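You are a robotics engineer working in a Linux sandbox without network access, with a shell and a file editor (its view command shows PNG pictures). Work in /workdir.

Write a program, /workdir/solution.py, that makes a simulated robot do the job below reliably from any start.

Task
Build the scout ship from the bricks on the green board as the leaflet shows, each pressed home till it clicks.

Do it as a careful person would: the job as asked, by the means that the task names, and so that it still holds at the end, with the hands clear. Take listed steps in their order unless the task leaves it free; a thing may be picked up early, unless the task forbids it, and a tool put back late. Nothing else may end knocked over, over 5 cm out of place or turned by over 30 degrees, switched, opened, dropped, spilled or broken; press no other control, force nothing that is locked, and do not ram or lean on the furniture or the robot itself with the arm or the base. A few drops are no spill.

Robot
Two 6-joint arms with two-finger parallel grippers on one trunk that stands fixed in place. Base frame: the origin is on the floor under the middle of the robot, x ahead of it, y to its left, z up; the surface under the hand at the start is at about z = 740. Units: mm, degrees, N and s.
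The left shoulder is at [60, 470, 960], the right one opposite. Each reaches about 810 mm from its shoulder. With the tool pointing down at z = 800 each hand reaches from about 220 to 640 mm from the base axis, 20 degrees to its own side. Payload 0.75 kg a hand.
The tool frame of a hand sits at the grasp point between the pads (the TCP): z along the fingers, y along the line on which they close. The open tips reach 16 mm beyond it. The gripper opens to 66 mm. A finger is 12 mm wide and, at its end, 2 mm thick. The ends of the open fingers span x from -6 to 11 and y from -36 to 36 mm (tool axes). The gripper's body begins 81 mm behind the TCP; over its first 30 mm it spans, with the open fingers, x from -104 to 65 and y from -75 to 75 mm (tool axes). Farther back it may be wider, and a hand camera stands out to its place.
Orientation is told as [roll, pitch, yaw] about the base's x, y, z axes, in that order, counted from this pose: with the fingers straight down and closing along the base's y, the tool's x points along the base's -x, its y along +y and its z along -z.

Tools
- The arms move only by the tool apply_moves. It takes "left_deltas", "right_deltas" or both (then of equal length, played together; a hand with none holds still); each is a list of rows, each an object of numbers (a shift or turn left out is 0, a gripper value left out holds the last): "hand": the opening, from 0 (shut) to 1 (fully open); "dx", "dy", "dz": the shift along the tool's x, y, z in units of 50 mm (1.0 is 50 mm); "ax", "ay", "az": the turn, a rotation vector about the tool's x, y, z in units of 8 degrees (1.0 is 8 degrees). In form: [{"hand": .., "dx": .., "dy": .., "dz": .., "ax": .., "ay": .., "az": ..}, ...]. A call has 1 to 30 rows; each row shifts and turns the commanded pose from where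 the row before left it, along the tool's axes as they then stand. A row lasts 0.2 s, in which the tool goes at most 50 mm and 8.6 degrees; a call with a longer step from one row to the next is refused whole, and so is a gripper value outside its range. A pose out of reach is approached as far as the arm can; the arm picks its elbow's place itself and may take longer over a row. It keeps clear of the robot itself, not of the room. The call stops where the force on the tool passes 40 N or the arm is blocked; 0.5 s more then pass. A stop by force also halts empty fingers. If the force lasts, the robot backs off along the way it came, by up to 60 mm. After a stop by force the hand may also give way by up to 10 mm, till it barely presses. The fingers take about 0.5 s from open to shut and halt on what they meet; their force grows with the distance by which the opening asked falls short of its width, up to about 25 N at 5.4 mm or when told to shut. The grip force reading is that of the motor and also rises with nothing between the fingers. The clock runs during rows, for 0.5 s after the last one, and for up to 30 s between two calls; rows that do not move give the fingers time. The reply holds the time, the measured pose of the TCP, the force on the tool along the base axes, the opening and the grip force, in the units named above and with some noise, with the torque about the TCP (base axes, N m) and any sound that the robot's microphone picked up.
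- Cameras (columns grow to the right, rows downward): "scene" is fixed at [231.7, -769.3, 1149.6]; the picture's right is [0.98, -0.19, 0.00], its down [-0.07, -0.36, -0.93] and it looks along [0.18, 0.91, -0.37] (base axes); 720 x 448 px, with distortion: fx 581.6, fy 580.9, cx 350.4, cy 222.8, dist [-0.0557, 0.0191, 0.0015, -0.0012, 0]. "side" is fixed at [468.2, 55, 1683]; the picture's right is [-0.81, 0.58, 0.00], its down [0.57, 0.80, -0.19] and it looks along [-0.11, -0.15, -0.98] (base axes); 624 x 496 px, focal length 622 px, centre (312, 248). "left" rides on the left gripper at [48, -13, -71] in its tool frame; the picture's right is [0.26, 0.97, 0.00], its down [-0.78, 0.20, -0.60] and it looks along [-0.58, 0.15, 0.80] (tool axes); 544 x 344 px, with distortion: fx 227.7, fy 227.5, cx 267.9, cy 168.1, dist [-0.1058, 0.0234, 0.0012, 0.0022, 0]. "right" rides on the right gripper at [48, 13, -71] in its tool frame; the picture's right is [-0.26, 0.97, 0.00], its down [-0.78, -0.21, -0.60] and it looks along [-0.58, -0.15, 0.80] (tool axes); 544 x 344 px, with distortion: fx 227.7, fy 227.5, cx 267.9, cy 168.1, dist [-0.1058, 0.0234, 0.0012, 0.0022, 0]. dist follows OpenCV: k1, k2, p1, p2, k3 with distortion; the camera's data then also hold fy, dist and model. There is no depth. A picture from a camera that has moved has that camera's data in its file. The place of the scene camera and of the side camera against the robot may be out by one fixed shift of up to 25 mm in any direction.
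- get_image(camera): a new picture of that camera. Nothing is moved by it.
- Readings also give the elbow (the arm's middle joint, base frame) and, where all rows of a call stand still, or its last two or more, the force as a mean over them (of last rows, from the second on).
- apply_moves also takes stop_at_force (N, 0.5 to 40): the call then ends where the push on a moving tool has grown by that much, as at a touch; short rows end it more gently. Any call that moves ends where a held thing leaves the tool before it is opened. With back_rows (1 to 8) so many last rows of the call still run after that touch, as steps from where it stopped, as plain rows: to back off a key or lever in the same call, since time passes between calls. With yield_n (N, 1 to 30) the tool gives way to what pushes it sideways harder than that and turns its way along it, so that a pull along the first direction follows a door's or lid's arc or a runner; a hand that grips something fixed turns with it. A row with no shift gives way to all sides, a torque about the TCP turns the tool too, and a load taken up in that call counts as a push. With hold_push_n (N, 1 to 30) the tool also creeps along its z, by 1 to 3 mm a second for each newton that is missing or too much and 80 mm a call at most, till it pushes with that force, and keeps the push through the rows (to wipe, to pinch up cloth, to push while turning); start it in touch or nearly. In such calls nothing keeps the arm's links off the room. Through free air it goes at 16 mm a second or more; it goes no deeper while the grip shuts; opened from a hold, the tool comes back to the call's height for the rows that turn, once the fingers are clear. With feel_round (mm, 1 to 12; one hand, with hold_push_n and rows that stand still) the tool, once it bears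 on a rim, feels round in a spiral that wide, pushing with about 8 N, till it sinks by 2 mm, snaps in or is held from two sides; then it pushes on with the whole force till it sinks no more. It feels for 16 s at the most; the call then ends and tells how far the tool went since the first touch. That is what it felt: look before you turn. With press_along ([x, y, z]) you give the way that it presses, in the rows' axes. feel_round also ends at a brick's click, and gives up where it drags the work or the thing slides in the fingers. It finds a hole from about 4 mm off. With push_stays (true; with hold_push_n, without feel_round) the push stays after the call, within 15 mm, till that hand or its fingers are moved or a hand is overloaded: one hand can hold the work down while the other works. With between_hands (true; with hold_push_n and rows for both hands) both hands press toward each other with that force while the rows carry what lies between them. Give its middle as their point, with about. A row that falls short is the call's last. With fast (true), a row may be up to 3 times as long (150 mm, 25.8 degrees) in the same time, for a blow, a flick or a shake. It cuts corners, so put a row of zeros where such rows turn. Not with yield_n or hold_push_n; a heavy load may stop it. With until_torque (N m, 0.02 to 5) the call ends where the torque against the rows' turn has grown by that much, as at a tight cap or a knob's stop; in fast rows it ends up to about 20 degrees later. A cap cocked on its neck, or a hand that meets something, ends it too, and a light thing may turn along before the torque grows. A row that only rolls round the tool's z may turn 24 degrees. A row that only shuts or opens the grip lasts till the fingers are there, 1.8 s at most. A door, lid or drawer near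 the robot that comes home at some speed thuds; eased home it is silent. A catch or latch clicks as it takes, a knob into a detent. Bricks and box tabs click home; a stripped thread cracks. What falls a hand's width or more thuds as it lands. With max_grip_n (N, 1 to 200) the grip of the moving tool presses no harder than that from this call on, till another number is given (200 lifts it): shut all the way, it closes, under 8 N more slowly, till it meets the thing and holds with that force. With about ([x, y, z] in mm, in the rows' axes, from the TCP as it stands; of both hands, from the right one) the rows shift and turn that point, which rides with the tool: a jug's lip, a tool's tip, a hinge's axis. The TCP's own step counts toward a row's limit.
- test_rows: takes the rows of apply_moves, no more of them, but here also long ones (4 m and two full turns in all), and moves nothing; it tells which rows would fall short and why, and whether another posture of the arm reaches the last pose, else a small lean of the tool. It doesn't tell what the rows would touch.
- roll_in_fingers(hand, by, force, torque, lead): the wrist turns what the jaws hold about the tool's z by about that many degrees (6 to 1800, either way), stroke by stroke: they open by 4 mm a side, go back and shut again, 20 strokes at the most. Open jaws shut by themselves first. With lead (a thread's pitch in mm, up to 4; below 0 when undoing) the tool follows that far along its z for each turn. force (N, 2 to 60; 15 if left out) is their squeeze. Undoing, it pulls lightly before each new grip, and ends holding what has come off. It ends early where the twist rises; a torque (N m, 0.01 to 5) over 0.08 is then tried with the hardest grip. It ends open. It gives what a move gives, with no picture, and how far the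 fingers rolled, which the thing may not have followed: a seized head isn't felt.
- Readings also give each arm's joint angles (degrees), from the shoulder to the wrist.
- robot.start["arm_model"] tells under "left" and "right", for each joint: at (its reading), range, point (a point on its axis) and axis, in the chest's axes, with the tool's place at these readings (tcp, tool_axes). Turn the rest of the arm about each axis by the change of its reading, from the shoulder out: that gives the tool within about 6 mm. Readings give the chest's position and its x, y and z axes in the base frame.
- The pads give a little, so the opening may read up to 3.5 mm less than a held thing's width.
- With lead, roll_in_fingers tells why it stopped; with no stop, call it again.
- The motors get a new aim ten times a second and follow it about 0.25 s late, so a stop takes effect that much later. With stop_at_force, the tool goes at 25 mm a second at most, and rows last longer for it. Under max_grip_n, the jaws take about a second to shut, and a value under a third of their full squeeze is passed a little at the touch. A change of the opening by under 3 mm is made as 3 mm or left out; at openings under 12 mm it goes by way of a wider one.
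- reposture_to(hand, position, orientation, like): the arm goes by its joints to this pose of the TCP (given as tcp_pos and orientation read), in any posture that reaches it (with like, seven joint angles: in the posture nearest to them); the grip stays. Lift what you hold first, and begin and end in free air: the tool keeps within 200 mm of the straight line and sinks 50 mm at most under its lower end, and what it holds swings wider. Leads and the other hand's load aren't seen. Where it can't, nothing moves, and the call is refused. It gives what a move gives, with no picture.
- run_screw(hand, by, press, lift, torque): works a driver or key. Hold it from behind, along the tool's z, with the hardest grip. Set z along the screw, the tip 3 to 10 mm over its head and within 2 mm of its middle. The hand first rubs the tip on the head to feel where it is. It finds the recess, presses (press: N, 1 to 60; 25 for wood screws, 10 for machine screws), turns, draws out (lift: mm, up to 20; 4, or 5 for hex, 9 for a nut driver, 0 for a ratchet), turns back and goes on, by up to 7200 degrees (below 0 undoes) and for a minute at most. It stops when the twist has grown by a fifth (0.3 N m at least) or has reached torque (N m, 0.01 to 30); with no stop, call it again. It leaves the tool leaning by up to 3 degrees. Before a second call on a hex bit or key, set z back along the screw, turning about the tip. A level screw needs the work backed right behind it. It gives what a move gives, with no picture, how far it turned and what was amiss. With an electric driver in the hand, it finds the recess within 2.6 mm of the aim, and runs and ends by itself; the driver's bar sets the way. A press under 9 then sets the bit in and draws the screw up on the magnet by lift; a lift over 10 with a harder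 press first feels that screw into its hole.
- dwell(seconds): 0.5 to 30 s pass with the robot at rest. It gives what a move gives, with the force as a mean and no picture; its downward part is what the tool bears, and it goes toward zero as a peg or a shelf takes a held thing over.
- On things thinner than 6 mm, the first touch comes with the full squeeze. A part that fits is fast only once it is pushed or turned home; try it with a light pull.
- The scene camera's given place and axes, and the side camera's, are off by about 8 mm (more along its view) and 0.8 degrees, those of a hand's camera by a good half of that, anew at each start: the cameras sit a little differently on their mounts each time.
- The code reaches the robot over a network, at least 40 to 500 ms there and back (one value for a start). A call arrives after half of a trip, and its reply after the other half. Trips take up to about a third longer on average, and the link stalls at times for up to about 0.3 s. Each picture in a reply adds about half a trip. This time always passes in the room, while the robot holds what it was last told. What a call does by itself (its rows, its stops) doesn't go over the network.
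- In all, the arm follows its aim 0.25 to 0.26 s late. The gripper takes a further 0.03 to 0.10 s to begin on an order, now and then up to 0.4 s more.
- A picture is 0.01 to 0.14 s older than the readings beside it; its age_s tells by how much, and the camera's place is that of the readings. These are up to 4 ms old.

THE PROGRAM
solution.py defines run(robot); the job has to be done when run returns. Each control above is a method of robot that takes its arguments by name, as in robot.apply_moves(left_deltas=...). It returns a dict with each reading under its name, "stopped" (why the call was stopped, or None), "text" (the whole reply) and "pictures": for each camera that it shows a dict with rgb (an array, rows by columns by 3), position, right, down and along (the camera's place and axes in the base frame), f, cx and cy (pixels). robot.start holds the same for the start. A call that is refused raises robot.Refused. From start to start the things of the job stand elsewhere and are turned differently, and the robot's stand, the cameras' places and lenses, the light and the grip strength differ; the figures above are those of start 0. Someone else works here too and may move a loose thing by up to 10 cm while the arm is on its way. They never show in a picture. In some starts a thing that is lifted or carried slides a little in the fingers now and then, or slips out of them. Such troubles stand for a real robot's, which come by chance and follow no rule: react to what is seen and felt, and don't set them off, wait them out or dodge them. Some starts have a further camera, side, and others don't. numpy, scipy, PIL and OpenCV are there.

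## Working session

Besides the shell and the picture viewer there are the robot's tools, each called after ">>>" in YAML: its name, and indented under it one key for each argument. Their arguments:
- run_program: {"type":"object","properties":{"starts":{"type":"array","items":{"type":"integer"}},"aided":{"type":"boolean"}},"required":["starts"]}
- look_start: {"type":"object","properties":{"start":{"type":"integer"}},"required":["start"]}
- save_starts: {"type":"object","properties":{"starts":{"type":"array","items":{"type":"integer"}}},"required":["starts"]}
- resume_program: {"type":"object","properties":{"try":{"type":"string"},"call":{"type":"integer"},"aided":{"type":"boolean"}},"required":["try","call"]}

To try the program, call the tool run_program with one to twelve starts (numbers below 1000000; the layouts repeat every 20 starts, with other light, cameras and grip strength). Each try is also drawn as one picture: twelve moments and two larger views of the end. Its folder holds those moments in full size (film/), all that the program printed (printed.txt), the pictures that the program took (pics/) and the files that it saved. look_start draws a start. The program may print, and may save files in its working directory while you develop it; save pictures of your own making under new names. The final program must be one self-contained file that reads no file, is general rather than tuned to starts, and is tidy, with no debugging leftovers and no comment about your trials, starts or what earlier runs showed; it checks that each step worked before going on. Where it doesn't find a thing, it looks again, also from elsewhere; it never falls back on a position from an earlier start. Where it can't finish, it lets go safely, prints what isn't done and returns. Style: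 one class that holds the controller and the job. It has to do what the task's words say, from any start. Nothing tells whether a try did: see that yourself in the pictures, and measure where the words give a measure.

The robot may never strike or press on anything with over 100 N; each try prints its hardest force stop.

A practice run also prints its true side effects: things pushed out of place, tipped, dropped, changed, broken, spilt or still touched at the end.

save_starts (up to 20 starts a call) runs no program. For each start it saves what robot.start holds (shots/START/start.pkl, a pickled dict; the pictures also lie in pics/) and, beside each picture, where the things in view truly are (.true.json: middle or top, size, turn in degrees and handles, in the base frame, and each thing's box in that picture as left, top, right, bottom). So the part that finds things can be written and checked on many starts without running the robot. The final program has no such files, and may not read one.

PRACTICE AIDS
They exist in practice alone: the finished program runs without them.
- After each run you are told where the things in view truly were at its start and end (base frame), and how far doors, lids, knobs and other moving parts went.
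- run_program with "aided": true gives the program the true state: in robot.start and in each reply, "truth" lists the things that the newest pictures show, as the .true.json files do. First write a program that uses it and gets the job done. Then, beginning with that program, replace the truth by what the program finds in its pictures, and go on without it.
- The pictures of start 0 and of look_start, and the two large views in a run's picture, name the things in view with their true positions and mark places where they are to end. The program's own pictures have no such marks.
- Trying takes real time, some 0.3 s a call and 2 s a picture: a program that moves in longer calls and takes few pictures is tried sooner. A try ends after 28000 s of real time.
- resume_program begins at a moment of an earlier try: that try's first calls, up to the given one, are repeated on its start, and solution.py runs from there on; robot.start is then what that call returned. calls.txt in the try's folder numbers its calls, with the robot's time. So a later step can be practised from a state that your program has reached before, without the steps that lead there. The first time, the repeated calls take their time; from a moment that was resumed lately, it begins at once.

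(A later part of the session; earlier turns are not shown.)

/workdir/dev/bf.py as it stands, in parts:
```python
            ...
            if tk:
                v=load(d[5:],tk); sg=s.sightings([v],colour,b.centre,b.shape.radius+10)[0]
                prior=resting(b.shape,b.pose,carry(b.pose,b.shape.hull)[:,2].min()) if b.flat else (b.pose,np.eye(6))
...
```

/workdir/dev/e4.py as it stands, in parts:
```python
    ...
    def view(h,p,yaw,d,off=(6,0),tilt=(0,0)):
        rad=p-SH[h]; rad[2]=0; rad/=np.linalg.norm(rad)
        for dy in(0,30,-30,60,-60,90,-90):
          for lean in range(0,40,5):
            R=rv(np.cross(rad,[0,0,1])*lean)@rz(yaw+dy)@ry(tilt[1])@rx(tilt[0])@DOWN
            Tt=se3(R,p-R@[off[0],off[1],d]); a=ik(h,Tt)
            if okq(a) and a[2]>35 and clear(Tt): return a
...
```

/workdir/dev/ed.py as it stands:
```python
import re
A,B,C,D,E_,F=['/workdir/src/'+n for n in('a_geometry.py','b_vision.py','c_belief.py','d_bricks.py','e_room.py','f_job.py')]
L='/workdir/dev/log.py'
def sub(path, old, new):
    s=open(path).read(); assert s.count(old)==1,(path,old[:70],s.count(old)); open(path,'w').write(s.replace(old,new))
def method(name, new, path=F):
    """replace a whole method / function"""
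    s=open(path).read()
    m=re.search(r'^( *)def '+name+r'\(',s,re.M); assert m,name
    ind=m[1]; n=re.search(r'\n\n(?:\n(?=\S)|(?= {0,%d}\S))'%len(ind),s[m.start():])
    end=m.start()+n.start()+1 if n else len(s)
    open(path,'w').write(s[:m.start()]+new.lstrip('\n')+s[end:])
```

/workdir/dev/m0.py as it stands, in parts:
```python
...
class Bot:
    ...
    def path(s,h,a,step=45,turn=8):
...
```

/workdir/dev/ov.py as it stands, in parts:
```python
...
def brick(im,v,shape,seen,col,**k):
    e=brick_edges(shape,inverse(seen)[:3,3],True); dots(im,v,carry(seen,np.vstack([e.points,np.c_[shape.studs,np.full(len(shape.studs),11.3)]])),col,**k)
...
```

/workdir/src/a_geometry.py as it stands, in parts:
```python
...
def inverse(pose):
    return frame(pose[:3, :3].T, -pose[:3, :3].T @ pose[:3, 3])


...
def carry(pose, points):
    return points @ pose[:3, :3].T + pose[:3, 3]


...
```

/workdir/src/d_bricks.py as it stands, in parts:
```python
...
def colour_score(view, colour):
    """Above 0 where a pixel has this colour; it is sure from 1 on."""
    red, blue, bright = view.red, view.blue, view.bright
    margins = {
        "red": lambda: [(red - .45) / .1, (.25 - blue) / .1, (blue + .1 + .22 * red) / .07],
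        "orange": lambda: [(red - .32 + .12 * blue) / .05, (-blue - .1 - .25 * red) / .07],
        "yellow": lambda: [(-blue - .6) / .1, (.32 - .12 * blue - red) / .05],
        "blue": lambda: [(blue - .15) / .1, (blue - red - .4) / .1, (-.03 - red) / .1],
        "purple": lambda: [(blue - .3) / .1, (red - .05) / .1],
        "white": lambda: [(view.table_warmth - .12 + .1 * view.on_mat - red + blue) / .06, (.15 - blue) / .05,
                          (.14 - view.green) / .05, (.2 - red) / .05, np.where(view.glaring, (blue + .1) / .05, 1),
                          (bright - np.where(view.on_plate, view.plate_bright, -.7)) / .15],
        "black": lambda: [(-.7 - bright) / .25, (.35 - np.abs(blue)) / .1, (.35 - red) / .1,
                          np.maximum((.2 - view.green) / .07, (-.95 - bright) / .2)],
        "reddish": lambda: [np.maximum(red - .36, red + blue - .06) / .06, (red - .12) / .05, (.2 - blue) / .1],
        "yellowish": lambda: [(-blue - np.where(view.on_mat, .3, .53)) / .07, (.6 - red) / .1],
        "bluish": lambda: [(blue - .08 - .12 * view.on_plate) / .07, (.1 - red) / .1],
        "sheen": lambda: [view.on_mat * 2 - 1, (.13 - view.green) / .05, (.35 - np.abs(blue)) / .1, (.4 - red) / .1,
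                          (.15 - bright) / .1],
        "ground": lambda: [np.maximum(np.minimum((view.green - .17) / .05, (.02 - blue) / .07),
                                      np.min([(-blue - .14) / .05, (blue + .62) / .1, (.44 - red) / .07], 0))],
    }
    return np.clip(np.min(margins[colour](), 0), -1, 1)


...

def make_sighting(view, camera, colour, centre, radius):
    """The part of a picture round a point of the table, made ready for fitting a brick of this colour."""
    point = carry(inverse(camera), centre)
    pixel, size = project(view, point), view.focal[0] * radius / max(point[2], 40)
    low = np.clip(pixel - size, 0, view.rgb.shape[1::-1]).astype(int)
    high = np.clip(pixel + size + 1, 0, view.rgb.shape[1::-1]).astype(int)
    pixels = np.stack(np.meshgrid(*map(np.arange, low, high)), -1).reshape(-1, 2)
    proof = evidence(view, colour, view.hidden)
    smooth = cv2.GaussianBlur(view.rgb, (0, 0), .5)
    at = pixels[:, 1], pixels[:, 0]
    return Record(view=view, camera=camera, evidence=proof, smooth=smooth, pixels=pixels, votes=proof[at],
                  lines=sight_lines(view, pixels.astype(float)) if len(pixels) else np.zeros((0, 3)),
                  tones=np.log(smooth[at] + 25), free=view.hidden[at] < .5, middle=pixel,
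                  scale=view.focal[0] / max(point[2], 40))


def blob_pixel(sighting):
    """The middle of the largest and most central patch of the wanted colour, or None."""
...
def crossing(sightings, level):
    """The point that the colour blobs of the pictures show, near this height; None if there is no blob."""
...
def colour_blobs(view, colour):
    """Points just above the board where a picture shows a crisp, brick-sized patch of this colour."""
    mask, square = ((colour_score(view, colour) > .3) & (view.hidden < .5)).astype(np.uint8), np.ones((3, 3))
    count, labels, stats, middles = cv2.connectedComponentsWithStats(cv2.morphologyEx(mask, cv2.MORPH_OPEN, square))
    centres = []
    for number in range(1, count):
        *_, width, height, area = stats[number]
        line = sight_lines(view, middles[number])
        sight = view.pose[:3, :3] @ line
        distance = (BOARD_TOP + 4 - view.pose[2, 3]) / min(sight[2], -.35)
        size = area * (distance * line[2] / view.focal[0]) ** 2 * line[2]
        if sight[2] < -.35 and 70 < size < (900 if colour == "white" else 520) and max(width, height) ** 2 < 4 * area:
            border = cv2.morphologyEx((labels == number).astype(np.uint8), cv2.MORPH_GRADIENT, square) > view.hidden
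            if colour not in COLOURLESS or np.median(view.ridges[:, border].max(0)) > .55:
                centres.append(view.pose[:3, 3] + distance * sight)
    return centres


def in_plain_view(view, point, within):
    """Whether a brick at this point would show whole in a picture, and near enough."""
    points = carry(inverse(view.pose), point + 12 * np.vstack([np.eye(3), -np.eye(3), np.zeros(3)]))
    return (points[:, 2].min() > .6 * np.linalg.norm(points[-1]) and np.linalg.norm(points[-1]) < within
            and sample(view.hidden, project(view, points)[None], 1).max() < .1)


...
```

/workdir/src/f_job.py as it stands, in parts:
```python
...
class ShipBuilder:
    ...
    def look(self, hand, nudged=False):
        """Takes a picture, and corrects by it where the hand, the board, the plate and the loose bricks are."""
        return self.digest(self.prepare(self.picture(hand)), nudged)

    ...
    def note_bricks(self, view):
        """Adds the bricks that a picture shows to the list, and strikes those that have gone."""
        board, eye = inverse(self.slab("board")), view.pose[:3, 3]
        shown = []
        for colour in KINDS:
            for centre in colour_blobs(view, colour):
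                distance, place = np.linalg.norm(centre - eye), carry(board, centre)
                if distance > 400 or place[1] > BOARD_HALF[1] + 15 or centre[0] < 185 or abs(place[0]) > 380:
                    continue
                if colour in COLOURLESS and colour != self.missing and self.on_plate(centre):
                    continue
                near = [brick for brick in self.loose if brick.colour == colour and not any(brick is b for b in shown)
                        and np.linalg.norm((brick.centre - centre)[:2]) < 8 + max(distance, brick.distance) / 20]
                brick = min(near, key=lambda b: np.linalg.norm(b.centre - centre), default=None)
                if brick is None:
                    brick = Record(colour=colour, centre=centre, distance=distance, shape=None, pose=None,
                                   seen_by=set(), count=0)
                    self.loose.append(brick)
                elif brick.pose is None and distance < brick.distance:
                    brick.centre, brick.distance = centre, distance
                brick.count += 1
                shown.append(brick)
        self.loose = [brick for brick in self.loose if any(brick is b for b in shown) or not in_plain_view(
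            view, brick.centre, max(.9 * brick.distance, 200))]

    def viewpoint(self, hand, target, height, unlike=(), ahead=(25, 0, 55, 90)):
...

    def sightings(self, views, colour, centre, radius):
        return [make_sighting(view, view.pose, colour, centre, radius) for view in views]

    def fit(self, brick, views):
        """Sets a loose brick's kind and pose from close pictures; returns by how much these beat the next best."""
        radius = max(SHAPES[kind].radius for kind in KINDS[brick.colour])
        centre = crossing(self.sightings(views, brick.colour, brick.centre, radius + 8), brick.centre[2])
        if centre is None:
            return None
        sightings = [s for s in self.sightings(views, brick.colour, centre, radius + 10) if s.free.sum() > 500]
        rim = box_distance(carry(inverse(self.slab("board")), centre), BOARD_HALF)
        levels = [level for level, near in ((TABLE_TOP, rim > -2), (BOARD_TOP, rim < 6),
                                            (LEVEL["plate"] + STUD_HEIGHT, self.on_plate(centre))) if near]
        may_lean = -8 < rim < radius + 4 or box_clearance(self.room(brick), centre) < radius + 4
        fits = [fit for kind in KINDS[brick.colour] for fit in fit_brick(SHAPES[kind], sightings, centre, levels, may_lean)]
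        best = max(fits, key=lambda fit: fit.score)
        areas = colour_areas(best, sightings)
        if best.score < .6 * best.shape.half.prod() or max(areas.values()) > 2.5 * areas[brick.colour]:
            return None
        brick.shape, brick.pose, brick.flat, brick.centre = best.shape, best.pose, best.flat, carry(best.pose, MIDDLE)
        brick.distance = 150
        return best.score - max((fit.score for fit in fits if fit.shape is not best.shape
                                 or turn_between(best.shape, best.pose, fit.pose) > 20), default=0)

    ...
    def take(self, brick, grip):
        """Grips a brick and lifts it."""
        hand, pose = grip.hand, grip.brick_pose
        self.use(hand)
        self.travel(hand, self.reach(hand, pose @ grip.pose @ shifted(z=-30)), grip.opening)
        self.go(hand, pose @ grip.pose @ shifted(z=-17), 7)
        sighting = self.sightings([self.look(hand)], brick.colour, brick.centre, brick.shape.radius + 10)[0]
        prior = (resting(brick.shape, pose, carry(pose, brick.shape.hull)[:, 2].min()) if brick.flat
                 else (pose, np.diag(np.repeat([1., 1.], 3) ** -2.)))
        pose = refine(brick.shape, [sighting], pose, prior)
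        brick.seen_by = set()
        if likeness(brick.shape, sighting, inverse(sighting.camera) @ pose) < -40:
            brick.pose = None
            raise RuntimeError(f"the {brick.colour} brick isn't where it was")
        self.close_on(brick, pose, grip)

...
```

View /workdir/view/a.png

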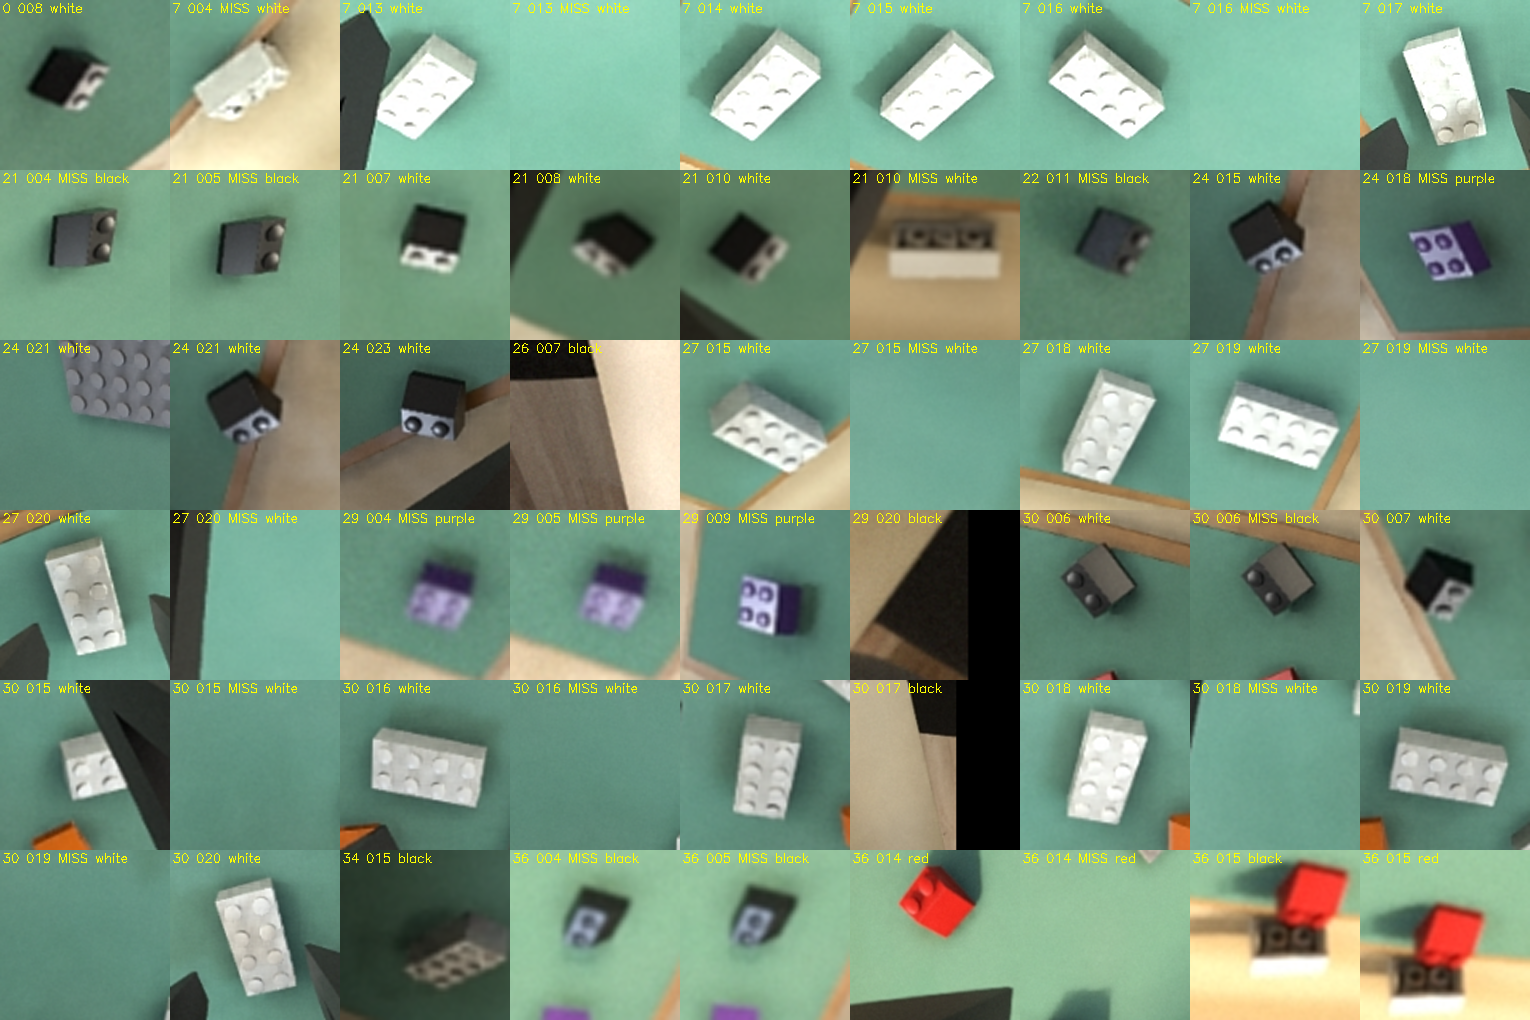

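```bash
cd /workdir; cat > /tmp/e.py <<'E'
import sys; sys.path.insert(0,'dev')
from ed import *
sub(D,'"purple": lambda: [(blue - .3) / .1, (red - .05) / .1],','"purple": lambda: [(blue - .2) / .1, (red + .01) / .07],')
sub(D,'''        if sight[2] < -.35 and 70 < size < (900 if colour == "white" else 520) and max(width, height) ** 2 < 4 * area:
''','''        least, most = (110, 950) if colour == "white" else (70, 520)
        if sight[2] < -.35 and least < size < most and max(width, height) ** 2 < 5 * area:
''')
sub(F,'''        self.loose = [brick for brick in self.loose if any(brick is b for b in shown) or not in_plain_view(
            view, brick.centre, max(.9 * brick.distance, 200))]
''','''
        def gone(brick):
            if any(brick is b for b in shown) or not in_plain_view(view, brick.centre, max(.9 * brick.distance, 200)):
                return False
            return (any(b.colour == brick.colour and np.linalg.norm(b.centre - brick.centre) < 30 for b in shown)
                    or blob_pixel(make_sighting(view, brick.colour, brick.centre, 12)) is None)

        self.loose = [brick for brick in self.loose if not gone(brick)]
''')
sub(D,'def make_sighting(view, camera, colour, centre, radius):','def make_sighting(view, colour, centre, radius):')
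sub(D,'point = carry(inverse(camera), centre)','point = carry(inverse(view.pose), centre)')
sub(D,'Record(view=view, camera=camera,','Record(view=view, camera=view.pose,')
sub(F,'''    def sightings(self, views, colour, centre, radius):
        return [make_sighting(view, view.pose, colour, centre, radius) for view in views]

''','')
sub(F,'crossing(self.sightings(views, brick.colour, brick.centre, radius + 8), brick.centre[2])','crossing([make_sighting(view, brick.colour, brick.centre, radius + 8) for view in views], brick.centre[2])')
sub(F,'''        sightings = [s for s in self.sightings(views, brick.colour, centre, radius + 10) if s.free.sum() > 500]
''','''        sightings = [make_sighting(view, brick.colour, centre, radius + 10) for view in views]
        sightings = [sighting for sighting in sightings if sighting.free.sum() > 500]
''')
sub(F,'self.sightings([self.look(hand)], brick.colour, brick.centre, brick.shape.radius + 10)[0]','make_sighting(self.look(hand), brick.colour, brick.centre, brick.shape.radius + 10)')
s=open('dev/bf.py').read().replace("s.sightings([v],colour,b.centre,b.shape.radius+10)[0]","make_sighting(v,colour,b.centre,b.shape.radius+10)"); open('dev/bf.py','w').write(s)
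E
python3 /tmp/e.py; (for c in orange black yellow; do python3 dev/bf.py $c '026_*'; done > /tmp/o.txt) & (for c in blue red; do python3 dev/bf.py $c '026_*'; done > /tmp/w.txt); wait; cat /tmp/o.txt /tmp/w.txt | cut -c5-110 | awk '{ n=match($0,/-> [0-9] \(/); lead=substr($0,n+6)+0; t=match($0,/take /); tk=t?substr($0,t+5)+0:999; if(!n||lead<45||tk<110||$0~/False/) print}'; cat /tmp/o.txt /tmp/w.txt | wc -l
```

```text
24 [91, 92] (42, 116, True, 0, -38) -> 2 (41, True, 0, -38) take 138 moved 0.4
28 [141, 142] (13, 72, False, 89, 98) -> 2 (11, True, 90, 98) 
28 [142, 143] (28, 99, True, 90, 97) -> 2 (13, True, 90, 93) take 121 moved 0.8
22 [38, 39] (47, 151, True, 90, -154) -> 2 (39, True, 90, -81) take 268 moved 1.3
28 [32, 33] (45, 219, False, 24, -136) -> 2 (47, False, 24, -41) take 199 moved 0.4
30 [26, 27] (32, 142, False, 87, 26) -> 2 (29, True, 90, -83) take 267 moved 0.5
30 [31, 32] (84, 189, False, 6, -28) -> 2 (73, False, 10, -117) take 215 moved 0.9
30 [36, 37] (84, 189, False, 6, 152) -> 2 (69, True, 0, 148) take 264 moved 0.8
34 [31, 32] (54, 219, False, 17, -145) -> 2 (58, False, 17, -145) take 229 moved 0.5
26 [48, 49] (62, 238, False, 19, 115) -> 2 (62, False, 18, 115) take 268 moved 0.4
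28 [77, 78] (70, 217, False, 78, 95) -> 2 (70, False, 79, 95) take 137 moved 0.2
36 [60, 61] None -> None
36 [75, 76] (87, 231, False, 3, -159) -> 2 (84, True, 0, -159) take 185 moved 0.5
37 [58, 59] (65, 216, False, 29, 96) -> 2 (70, False, 29, 96) take 246 moved 0.7
30 [98, 99] (68, 211, False, 4, -147) -> 2 (74, True, 0, -145) take 274 moved 0.3
82
```

```bash
cd /workdir && wc -l src/*.py dev/log.py && cat src/f_job.py
```

```text
   126 src/a_geometry.py
   194 src/b_vision.py
   182 src/c_belief.py
   404 src/d_bricks.py
   156 src/e_room.py
   856 src/f_job.py
    87 dev/log.py
  2005 total
# ---------------------------------------------------------------- the job

# The leaflet's steps: colour, kind, place on the plate, layer and the way the brick faces.
STEPS = [("white", "2x4", -16, 0, 0, 0), ("yellow", "2x2", 8, 0, 0, 0), ("orange", "slope", 24, 0, 0, 0),
         ("blue", "slope", -16, 16, 0, 90), ("blue", "slope", -16, -16, 0, -90), ("white", "2x3", -20, 0, 1, 0),
         ("black", "slope", 0, 0, 1, 0), ("red", "slope", -24, 0, 2, 0)]
PARKED = {"left": frame(DOWN, (300, 400, 1000)), "right": frame(DOWN, (300, -400, 1000))}
FRICTION = np.array([.15, .9, .25, .15, .25, .15])
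SAG = np.array([0, 1.25, .3, 0, .05, 0])
STIFFNESS = np.array([50., 300, 250, 115, 115, 60])
SEEKING = ((0, 0), (.7, .6), (-.7, -.6), (0, 0), (-.8, .7), (.8, -.7), (0, 0), (1.4, 0), (-1.4, 0))
SEEKING_BACKED = ((-.6, 0), (-.8, .7), (-.8, -.7), (-.6, 0), (-1.6, 0), (.5, 0), (-.3, 0), (-.8, -1.3), (-.8, 1.3))
PRESSING = {4: 30, 6: 35, 8: 39}
COARSE, FINE = (25, 16, 10, 6, 4, 3, 2, 2), (9, 6, 4, 3, 2, 2)


def make_part(number):
    """A step of the leaflet; its brick is backed if it lies against an earlier one of its layer."""
    colour, kind, x, y, layer, heading = STEPS[number]
    backed = any(earlier[4] == layer for earlier in STEPS[:number])
    return Record(colour=colour, shape=SHAPES[kind], seat=frame(about_z(heading), (x, y, layer * HEIGHT)), backed=backed,
                  studs=2 * round(SHAPES[kind].half[0] / 4), places=cycle(SEEKING_BACKED if backed else SEEKING))


class ShipBuilder:
    """Moves the arms, keeps track of what lies where, and builds. A step that goes amiss raises RuntimeError."""

    def __init__(self, robot):
        self.robot, self.now = robot, robot.start
        self.troubles = (RuntimeError, ValueError, robot.Refused)
        self.belief = new_belief()
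        self.aim = {hand: self.joints(hand) for hand in HANDS}
        self.sag = {hand: SAG.copy() for hand in HANDS}
        self.mat, self.views_taken = {}, dict.fromkeys(HANDS, 0)
        self.loose, self.built, self.held = [], [], None
        self.active, self.last_seen, self.missing = HANDS[0], None, None
        self.clicks, self.searches, self.adrift, self.plate_lost = 0, 0, False, False

    # ------------------------------------------------------------ readings

    def hear(self, reply):
        self.now = {**self.now, **reply}
        self.clicks += any(line.startswith("heard") and "click" in line for line in reply["text"].splitlines())

    def joints(self, hand):
        roll, pitch, yaw = self.now[hand + "_orientation"]
        return backward(hand, frame(about_z(yaw) @ about_y(pitch) @ about_x(roll) @ DOWN, self.now[hand + "_tcp_pos"]))

    def tool(self, hand):
        return tool_pose(self.belief.mean, hand, self.joints(hand))

    def opening(self, hand):
        return self.now[hand + "_grip_width"]

    def reach(self, hand, pose):
        return joints_for(self.belief.mean, hand, pose)

    def slab(self, name):
        return slab_pose(self.belief.mean, name)

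    def on_plate(self, point):
        return box_distance(carry(inverse(self.slab("plate")), point), PLATE_HALF) < 3

    def room(self, but=None):
        boxes = [brick_box(part.shape, self.slab("plate") @ part.seat) for part in self.built]
        if "plate" in self.belief.known:
            boxes.append(Record(pose=self.slab("plate"), half=np.r_[PLATE_HALF, STUD_HEIGHT], rounding=0.))
        for brick in self.loose:
            if brick is not but and brick.pose is not None:
                boxes.append(brick_box(brick.shape, brick.pose))
            elif brick is not but:
                boxes.append(Record(pose=shifted(*brick.centre), half=np.array([1., 1., 0.]) * (
                    9 if brick.colour == "white" else 3), rounding=10.))
        board = self.slab("board") if "board" in self.belief.known else frame(about_z(-90), (450, 0, BOARD_TOP))
        return Record(board=board, boxes=boxes)

    # ------------------------------------------------------------ motion

    def send(self, hand, aims, grip=None, **options):
        """Plays these motor aims, one a row."""
        poses = [forward(hand, joints) for joints in [self.aim[hand]] + in_steps(hand, [self.aim[hand]] + aims, 49, 8.5)]
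        rows = [dict(zip(("dx", "dy", "dz", "ax", "ay", "az"), (step_between(a, b) / np.repeat([50, 8], 3)).tolist()))
                for a, b in zip(poses, poses[1:])]
        if grip is not None:
            rows[0]["hand"] = min(grip / FULL_OPENING, 1.)
        for first in range(0, len(rows), 30):
            self.hear(self.robot.apply_moves(**{hand + "_deltas": rows[first:first + 30]}, **options))
            if self.now["stopped"]:
                self.aim[hand], self.adrift = self.joints(hand), True
                return False
        self.aim[hand] = aims[-1]
        return True

    def drive(self, hand, goals, pace=40., grip=None, free=True):
        """Takes the joints through these angles, with each motor's aim leading by its sag and friction."""
        here, aims = self.joints(hand), []
        lag = here - self.aim[hand]
        for joints in in_steps(hand, [here] + goals, pace):
            moving = np.abs(joints - here) > .03
            lag = np.where(moving, self.sag[hand] - FRICTION * np.sign(joints - here), lag)
            aims.append(joints - lag)
            here = joints
        if not self.send(hand, aims, grip):
            raise RuntimeError(f"the {hand} hand was stopped on its way")
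        if free:
            self.sag[hand] += (.4 if pace > 10 else .2) * moving * np.clip(self.joints(hand) - goals[-1], -1, 1)

    def anchor(self, hand):
        """Gives the arm, in free air, an absolute aim that keeps it where it is."""
        aim = self.joints(hand) - self.sag[hand]
        pose = forward(hand, aim)
        yaw, pitch, roll = Rotation.from_matrix(pose[:3, :3] @ DOWN).as_euler("ZYX", degrees=True).tolist()
        self.hear(self.robot.reposture_to(hand=hand, position=pose[:3, 3].tolist(), orientation=[roll, pitch, yaw],
                                          like=self.now[hand + "_joint angles"]))
        self.aim[hand], self.adrift = aim, False

    def raised(self, hand, joints, height):
        """A posture with the tool at least this high, drawn toward the shoulder if need be."""
        pose = forward(hand, joints)
        rise = max(height - pose[2, 3], 0)
        inward = unit((SHOULDER[hand] - pose[:3, 3]) * [1, 1, 0])
        options = [backward(hand, shifted(*rise * (UP + share * inward)) @ pose) for share in (0, .3, .6, 1)]
        return next((option for option in options if strain(option) < np.inf), joints)

    def travel(self, hand, goal, grip=None):
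        """Takes the hand from one free posture to another, as high as it needs to clear everything."""
        if goal is None:
            raise RuntimeError(f"the {hand} hand can't reach")
        room, here = self.room(), self.joints(hand)
        opening = max(self.opening(hand), grip or 0)

        def leeway(path):
            poses = [tool_pose(self.belief.mean, hand, joints) for joints in path]
            gap = hand_clearance(room, poses, opening)
            if self.held is None or self.held.hand != hand:
                return gap
            load = carry(self.held.pose, self.held.shape.points[::2])
            return min(gap, clearance(room, np.array([carry(pose, load) for pose in poses])).min())

        needed = min(20, leeway([here]) - 1, leeway([goal]) - 1)
        for height in (0, 798, 812, 835, 870, 920, 980):
            stops = [self.raised(hand, here, height), self.raised(hand, goal, height), goal]
            stops = [b for a, b in zip([here] + stops, stops) if np.abs(b - a).max() > .01] or [goal]
            if leeway(in_steps(hand, [here] + stops, 12)) >= needed:
                return self.drive(hand, stops, grip=grip)
        raise RuntimeError(f"the {hand} hand has no free way")

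    def park(self, hand):
        if np.linalg.norm(self.tool(hand)[:3, 3] - PARKED[hand][:3, 3]) > 40:
            self.travel(hand, backward(hand, PARKED[hand]))

    def use(self, hand):
        self.park(HANDS[hand == "left"])
        self.active = hand

    def go(self, hand, pose, pace=15., free=True):
        """A short straight move of the tool."""
        goal = self.reach(hand, pose)
        if goal is None:
            raise RuntimeError(f"the {hand} hand can't reach")
        self.drive(hand, [goal], pace, free=free)

    def back_off(self, hand):
        self.go(hand, self.tool(hand) @ shifted(z=-24), 8, not self.adrift)
        if self.adrift:
            self.anchor(hand)

    def settle(self, hand, pose, within, tries):
        """Moves the tool to a pose till it is there within so many mm sideways and a few in height."""
        for _ in range(tries):
            miss = carry(self.tool(hand), PAD) - carry(pose, PAD)
            if np.hypot(*miss[:2]) < within and abs(miss[2]) < 2.5:
                return
            self.go(hand, pose, 5)

    def bend_for(self, hand, force):
        """How far the motors' aims have to lead for the fingertips to push with this force."""
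        joints = self.joints(hand)
        tips = np.array([carry(forward(hand, joints + .01 * step), PAD) for step in np.vstack([np.zeros(6), np.eye(6)])])
        levers = (tips[1:] - tips[0]) / np.radians(.01) / 1000
        return np.degrees(levers @ force / STIFFNESS)

    def set_fingers(self, hand, width, **options):
        self.hear(self.robot.apply_moves(**{hand + "_deltas": [{"hand": min(width / FULL_OPENING, 1.)}]}, **options))

    # ------------------------------------------------------------ looking

    def picture(self, hand):
        self.hear(self.robot.get_image(camera=hand))
        return make_view(self.now["pictures"][hand], hand, self.joints(hand), self.opening(hand))

    def prepare(self, view):
        balance(view, self.mat[view.hand])
        view.hidden = view.fingers = finger_mask(view, self.belief.mount[view.hand])
        return view

    def mount(self, hand):
        return self.belief.mount[hand] @ moved(self.belief.mean[PART[hand]][9:15])

    def look(self, hand, nudged=False):
        """Takes a picture, and corrects by it where the hand, the board, the plate and the loose bricks are."""
        return self.digest(self.prepare(self.picture(hand)), nudged)

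    def digest(self, view, nudged=False):
        belief, hand = self.belief, view.hand
        self.views_taken[hand] += 1
        age(belief, view)
        view.handful = view.fingers.copy()
        if self.held is not None and self.held.hand == hand:
            cover(view.handful, view, carry(inverse(self.mount(hand)) @ self.held.pose, self.held.shape.hull), 5)
        view.hidden = self.masked(view)
        unmoved = belief.mean[PART["plate"]].copy()
        if nudged:
            belief.mean[PART["plate"]] += plate_shift(belief, view, self.built)
            belief.spread[PART["plate"], PART["plate"]] += np.eye(3)
            view.hidden = self.masked(view)
        names = [name for name in ("board", "plate") if name in belief.known]
        while names:
            before = belief.mean, belief.spread
            view.fits = absorb(belief, view, names, COARSE if self.views_taken[hand] < 5 else FINE, self.built)
            worst = min(names, key=lambda name: (view.fits[name].hits + 4) / (view.fits[name].free + 4))
            if view.fits[worst].hits + 4 > .45 * view.fits[worst].free:
                break
            belief.mean, belief.spread = before
            names.remove(worst)
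        view.fitting = [name for name in names if view.fits[name].hits > 30]
        if nudged and "plate" not in view.fitting:
            belief.mean[PART["plate"]] = unmoved
        view.pose, view.hidden = camera_pose(belief, view), self.masked(view)
        if "plate" in belief.known:
            map_ground(view, self.slab("board"), self.slab("plate"))
            self.note_bricks(view)
        return view

    def masked(self, view):
        """The parts of a picture that the fingers, the held brick and the ship cover."""
        mask, to_camera = view.handful.copy(), inverse(camera_pose(self.belief, view))
        for part in self.built:
            points = carry(to_camera @ self.slab("plate") @ part.seat, part.shape.hull)
            if points[:, 2].min() > 20:
                cover(mask, view, points, 4)
        return mask

    def note_bricks(self, view):
        """Adds the bricks that a picture shows to the list, and strikes those that have gone."""
        board, eye = inverse(self.slab("board")), view.pose[:3, 3]
        shown = []
        for colour in KINDS:
            for centre in colour_blobs(view, colour):
                distance, place = np.linalg.norm(centre - eye), carry(board, centre)
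                if distance > 400 or place[1] > BOARD_HALF[1] + 15 or centre[0] < 185 or abs(place[0]) > 380:
                    continue
                if colour in COLOURLESS and colour != self.missing and self.on_plate(centre):
                    continue
                near = [brick for brick in self.loose if brick.colour == colour and not any(brick is b for b in shown)
                        and np.linalg.norm((brick.centre - centre)[:2]) < 8 + max(distance, brick.distance) / 20]
                brick = min(near, key=lambda b: np.linalg.norm(b.centre - centre), default=None)
                if brick is None:
                    brick = Record(colour=colour, centre=centre, distance=distance, shape=None, pose=None,
                                   seen_by=set(), count=0)
                    self.loose.append(brick)
                elif brick.pose is None and distance < brick.distance:
                    brick.centre, brick.distance = centre, distance
                brick.count += 1
                shown.append(brick)

        def gone(brick):
            if any(brick is b for b in shown) or not in_plain_view(view, brick.centre, max(.9 * brick.distance, 200)):
                return False
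            return (any(b.colour == brick.colour and np.linalg.norm(b.centre - brick.centre) < 30 for b in shown)
                    or blob_pixel(make_sighting(view, brick.colour, brick.centre, 12)) is None)

        self.loose = [brick for brick in self.loose if not gone(brick)]

    def viewpoint(self, hand, target, height, unlike=(), ahead=(25, 0, 55, 90)):
        """A posture near the present one that shows a point from this height, from another side than these views."""
        room, here, options = self.room(), self.joints(hand), []
        outward = unit((target - SHOULDER[hand]) * [1, 1, 0])
        for heading, (rank, offset), lean in product(range(0, 360, 15), enumerate(ahead), (0, 15, 30)):
            axes = turn(lean * np.cross(outward, UP)) @ about_z(heading) @ DOWN
            pose = frame(axes, target - axes @ [-offset, 0, height])
< truncated lines 291-563 >
...pose) < -40:
            brick.pose = None
            raise RuntimeError(f"the {brick.colour} brick isn't where it was")
        self.close_on(brick, pose, grip)

    def close_on(self, brick, pose, grip):
        """Shuts the fingers on a brick that lies at this pose, once they are at the right depth, and lifts it."""
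        hand, goal, short = grip.hand, pose @ grip.pose, 1.3
        self.settle(hand, goal @ shifted(z=-12), 1.2, 3)
        for retries in range(4, -1, -1):
            self.go(hand, goal @ shifted(z=-short - 3.5), 4)
            self.go(hand, goal @ shifted(z=-short), 3)
            for gripping in (False, True):
                if gripping:
                    self.set_fingers(hand, 0, max_grip_n=4)
                miss = carry(inverse(goal) @ self.tool(hand), PAD) - PAD
                amiss = retries and not (-1.8 < miss[2] < 1.2 and np.hypot(*miss[:2]) < 2.5 + gripping)
                if amiss:
                    break
            if not amiss:
                break
            if gripping:
                self.set_fingers(hand, grip.opening)
            short += .6 * np.clip(miss[2], -2.5, 2.5)
        in_hand = inverse(self.tool(hand)) @ pose
        self.set_fingers(hand, 0, max_grip_n=200)
        if abs(self.opening(hand) + .8 - grip.width) > 1.3:
            self.set_fingers(hand, grip.opening)
            raise RuntimeError(f"the fingers didn't close squarely on the {brick.colour} brick")
        self.loose = [other for other in self.loose if other is not brick]
        self.held = Record(hand=hand, colour=brick.colour, shape=brick.shape, width=grip.width,
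                           pose=squared(in_hand, grip.closing))
        self.held.expected = self.held.pose
        self.go(hand, shifted(z=30) @ self.tool(hand), 10)
        self.check_grip(self.look(hand))

    def check_grip(self, view):
        """Measures how the brick sits between the fingers."""
        held = self.held
        if self.opening(held.hand) < held.width - 4:
            raise RuntimeError(f"the {held.colour} brick slipped out of the fingers")
        held.pose, held.score = fit_held(held.shape, view, self.mount(held.hand), held.expected)

    def let_go(self):
        """Opens the fingers, rocks them free if studs block them, and draws back; returns the loose brick."""
        held, hand = self.held, self.held.hand
        pose = self.tool(hand) @ held.pose
        self.held, self.last_seen = None, carry(pose, MIDDLE)
        brick = Record(colour=held.colour, centre=self.last_seen, distance=150, shape=held.shape, pose=None,
                       seen_by=set(), count=5)
        self.loose.append(brick)
        self.set_fingers(hand, held.width + 9)
        pads = self.tool(hand) @ shifted(*PAD)
        for rock in (7, -7) * 5:
            if self.opening(hand) < held.width + 3:
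                self.go(hand, shifted(z=5) @ pads @ frame(about_y(rock)) @ shifted(*-PAD), 3, False)
        self.back_off(hand)
        return brick

    def set_down(self, part):
        """Puts the held brick on a free spot, as upright as it can."""
        held, hand = self.held, self.held.hand
        for _ in range(3):
            room = self.room()
            plan = self.set_down_plan(hand, held.shape, held.pose, self.tool(hand)[:3, 3], self.seat_grips(part, room), room)
            if plan is None:
                raise RuntimeError(f"there is no place to put the {held.colour} brick")
            before = held.pose
            self.travel(hand, self.reach(hand, shifted(z=30) @ plan.tool))
            self.check_grip(self.look(hand))
            if box_clearance(self.room(), carry(plan.rest, MIDDLE)) > 20 and turn_between(held.shape, before, held.pose) < 8:
                break
        foot = [carry(plan.tool @ pose, held.shape.hull)[:, 2].min() for pose in (before, held.pose)]
        for height, pace in ((12, 8), (4, 4), (0, 3)):
            self.go(hand, shifted(z=height + max(foot[0] - foot[1], 0)) @ plan.tool, pace, height > 0)
        self.let_go()

    # ------------------------------------------------------------ building

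    def seat(self, part):
        return self.slab("plate") @ part.seat

    def look_at_ship(self, hand):
        view = self.look(hand, True)
        if "plate" not in view.fitting:
            self.plate_lost = True
            raise RuntimeError("the plate isn't where it was")
        return view

    def over_seat(self, part, x, y, z):
        """The tool's pose that holds the brick so far from its seat."""
        return self.seat(part) @ shifted(x, y, z) @ inverse(self.held.pose)

    def off_seat(self, part):
        return (inverse(self.seat(part)) @ self.tool(self.held.hand) @ self.held.pose)[:3, 3]

    def tips_over_studs(self, part, tool):
        """How far the fingertips of a tool at this pose are above the studs round a seat."""
        return carry(inverse(self.seat(part)) @ tool, finger_points(0, 1, (0,)))[:, 2].min() - STUD_HEIGHT

    def hover(self, part):
        """Brings the held brick over its seat, a little short of the neighbour behind it."""
        hand, aside = self.held.hand, 2.5 * part.backed
        for height in (30, 14):
            goal = self.over_seat(part, aside, 0, height)
            home = self.over_seat(part, 0, 0, 0)
            if (self.effort(hand, home) == np.inf or hand_clearance(self.room(), [home], self.held.width + 2) < -1.5
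                    or self.tips_over_studs(part, home) < .8):
                raise RuntimeError(f"the {part.colour} brick can't be built in as it sits in the fingers")
            if height == 30:
                self.travel(hand, self.reach(hand, goal))
            else:
                self.go(hand, goal, 6)
            self.check_grip(self.look_at_ship(hand))
        self.go(hand, self.over_seat(part, aside, 0, 6), 4)
        if self.off_seat(part)[2] > 9.5:
            raise RuntimeError(f"something is in the {part.colour} brick's way")

    def land(self, part):
        """Lowers the held brick onto the studs, and learns from the touch how deep it sits in the fingers."""
        held, hand = self.held, self.held.hand
        for depth in (.7, 2.7, 4.7):
            self.go(hand, self.over_seat(part, 1.5 * part.backed, 0, -depth), 2, False)
            if self.off_seat(part)[2] > 1.5 - depth and self.now[hand + "_contact_force"][2] > 3:
                break
        sight = unit(carry(held.pose, MIDDLE) - self.mount(hand)[:3, 3])
        slip = np.clip((STUD_HEIGHT - self.off_seat(part)[2]) / (self.tool(hand)[2, :3] @ sight), -4, 4)
        held.pose = shifted(*slip * sight * [1, 0, 1]) @ held.pose

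    def slide(self, part, place, lead):
        """Slides the held brick over the studs to a place near its seat, by a sideways push that grows till it moves."""
        hand = self.held.hand
        outward = unit((self.tool(hand)[:3, 3] - SHOULDER[hand]) * [1, 1, 0])
        axes, force = np.array([outward, np.cross(UP, outward)]), np.zeros(2)
        aim = self.reach(hand, self.over_seat(part, *place, STUD_HEIGHT)) + lead
        for _ in range(15):
            miss = axes @ self.seat(part)[:3, :2] @ (place - self.off_seat(part)[:2])
            if not .3 < np.linalg.norm(miss) < 6 or self.off_seat(part)[2] < .9:
                break
            force = np.where(force * miss < 0, .3 * force, force) + [.9, .4] * miss / max(np.linalg.norm(miss), .6)
            if np.abs(force / [9, 4]).max() > 1 or not self.send(hand, [aim + self.bend_for(hand, force @ axes)]):
                break
        return aim

    def push(self, hand, aim, most, room):
        """Bears straight down from this aim, harder and harder, and eases off.

        It ends at a click, at so many N, or when the fingertips have used up their room; returns how far they sank.
        """
        clicks, level, force = self.clicks, carry(self.tool(hand), PAD)[2], 10
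        for _ in range(11):
            if not self.send(hand, [aim + self.bend_for(hand, -share * force * UP) for share in (.9, 1, 1)]):
                return np.inf
            sunk, load = level - carry(self.tool(hand), PAD)[2], self.now[hand + "_contact_force"][2]
            if self.clicks > clicks or load > most - 1.5 or sunk > room:
                break
            force += min(most - load, 7 if load < 17 else 4 if load < 35 else 20)
        self.send(hand, [aim + self.bend_for(hand, -.4 * force * UP), aim])
        return sunk

    def seek(self, part):
        """Feels for the studs with the held brick, pressing at a few places, till it clicks or sinks."""
        hand, clicks = self.held.hand, self.clicks
        self.land(part)
        lead = (self.aim[hand] - self.reach(hand, self.over_seat(part, *self.off_seat(part)[:2], STUD_HEIGHT))
                + self.bend_for(hand, max(self.now[hand + "_contact_force"][2] - 6, 0) * UP))
        for place in islice(part.places, 3):
            for _ in range(3):
                aim = self.slide(part, np.array(place), lead)
                if np.linalg.norm(self.off_seat(part)[:2]) < 2.5:
                    break
                self.look_at_ship(hand)
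            if np.linalg.norm(self.off_seat(part)[:2]) > 3:
                raise RuntimeError(f"the {part.colour} brick doesn't get over its seat")
            room = min(self.tips_over_studs(part, self.tool(hand)) - 1, 3.2)
            if self.push(hand, aim, PRESSING[part.studs], room) > min(room, 2) or self.clicks > clicks:
                return
            self.look_at_ship(hand)

    def press(self, part, hand, grip):
        """Presses on the studs of a brick that lies on its seat."""
        pose = pressing_pose(part.shape, grip)
        self.set_fingers(hand, 6)
        self.go(hand, self.seat(part) @ shifted(z=7) @ pose, 5)
        self.settle(hand, self.seat(part) @ shifted(z=5) @ pose, 1.2, 3)
        self.go(hand, self.seat(part) @ pose, 2, False)
        self.push(hand, self.aim[hand], 55, 3.5)
        self.back_off(hand)

    def build_in(self, part, grip):
        """Clicks the held brick home on its seat and lets go; returns False if it holds the brick again instead."""
        self.hover(part)
        clicks = self.clicks
        try:
            self.seek(part)
        except RuntimeError as trouble:
            print(f"{part.colour} brick: {trouble}")
        astray = self.off_seat(part) * [1, 1, 0]
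        brick = self.let_go()
        if self.clicks == clicks and np.linalg.norm(astray) < 3:
            self.look_at_ship(grip.hand)
            self.press(part, grip.hand, grip.pose)
        if self.clicks == clicks:
            self.set_fingers(grip.hand, grip.width + 9)
            self.look_at_ship(grip.hand)
            self.close_on(brick, self.seat(part) @ shifted(*astray + STUD_HEIGHT * UP), grip)
            return False
        self.loose = [other for other in self.loose if other is not brick]
        self.built.append(part)
        self.missing = None
        return True

    def check_seated(self, part):
        """Makes sure by a picture that the brick that has clicked sits on its seat."""
        views = [self.look_at_ship(self.active)]
        while self.showing(views[-1], [part]) < .5:
            if len(views) > 3:
                self.built.pop()
                raise RuntimeError("it isn't on its seat")
            views.append(self.look_at(self.active, self.seat(part)[:3, 3], 60, views, True))

    def fetch(self, part):
        """Takes up a brick for this part; returns the grip if the brick can be built in with it, else None."""
        while True:
            brick = self.find(part)
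            room = self.room(brick)
            grips = self.seat_grips(part, room)
            if not grips:
                for other in self.loose:
                    if other is not brick and self.on_plate(other.centre):
                        self.inspect(other, self.nearer_hand(other.centre))
                raise RuntimeError(f"no hand reaches the {part.colour} brick's seat")
            grip = None
            if brick.flat and tilt_of(brick.pose) < 10:
                grip = self.building_grip(part.shape, brick.pose, grips, room, brick.seen_by)
            direct = grip is not None
            for rolls in ((0,), (8, -8, 16, -16)):
                grip = grip or self.righting_grip(brick, grips, room, rolls)
            if grip is None:
                brick.seen_by = set()
                raise RuntimeError("it can't be gripped where it lies")
            if grip.hand in brick.seen_by:
                self.take(brick, grip)
                return grip if direct else None
            if not self.inspect(brick, grip.hand):
                raise RuntimeError("it isn't where it was")

    def add(self, part):
        """Builds one brick in, starting over wherever something goes amiss."""
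        for _ in range(12):
            try:
                if self.plate_lost:
                    self.locate_plate()
                if self.held is not None:
                    self.set_down(part)
                if not any(part is other for other in self.built):
                    grip = self.fetch(part)
                    if grip is None or not any(self.build_in(part, grip) for _ in range(3)):
                        continue
                return self.check_seated(part)
            except self.troubles as trouble:
                print(f"{part.colour} brick: {trouble}")
                self.recover()
        raise RuntimeError(f"the {part.colour} brick could not be built in")

    def recover(self):
        """Gets the working hand clear after a step that went amiss."""
        hand = self.active
        if self.held is not None and self.opening(hand) < self.held.width - 4:
            self.held, self.last_seen = None, self.tool(hand)[:3, 3] * [1, 1, 0] + BOARD_TOP * UP
        joints = self.joints(hand)
        self.send(hand, [joints - self.sag[hand], self.raised(hand, joints, 815) - self.sag[hand]])
        self.anchor(hand)

    def finish(self, part):
        """Puts down what is still held and takes the hands clear."""
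        for _ in range(4):
            try:
                if self.held is not None:
                    self.set_down(part)
                for hand in HANDS:
                    self.park(hand)
                return
            except self.troubles as trouble:
                print(trouble)
                self.recover()

    def build(self):
        parts = [make_part(number) for number in range(len(STEPS))]
        try:
            self.get_bearings()
            self.survey()
            for part in parts:
                self.add(part)
        except self.troubles as trouble:
            print(trouble)
        self.finish(parts[min(len(self.built), len(parts) - 1)])
        left_out = ", ".join(part.colour for part in parts[len(self.built):])
        print(f"Not done: these bricks are not built in: {left_out}." if left_out else "The scout ship is built.")


def run(robot):
    ShipBuilder(robot).build()
```

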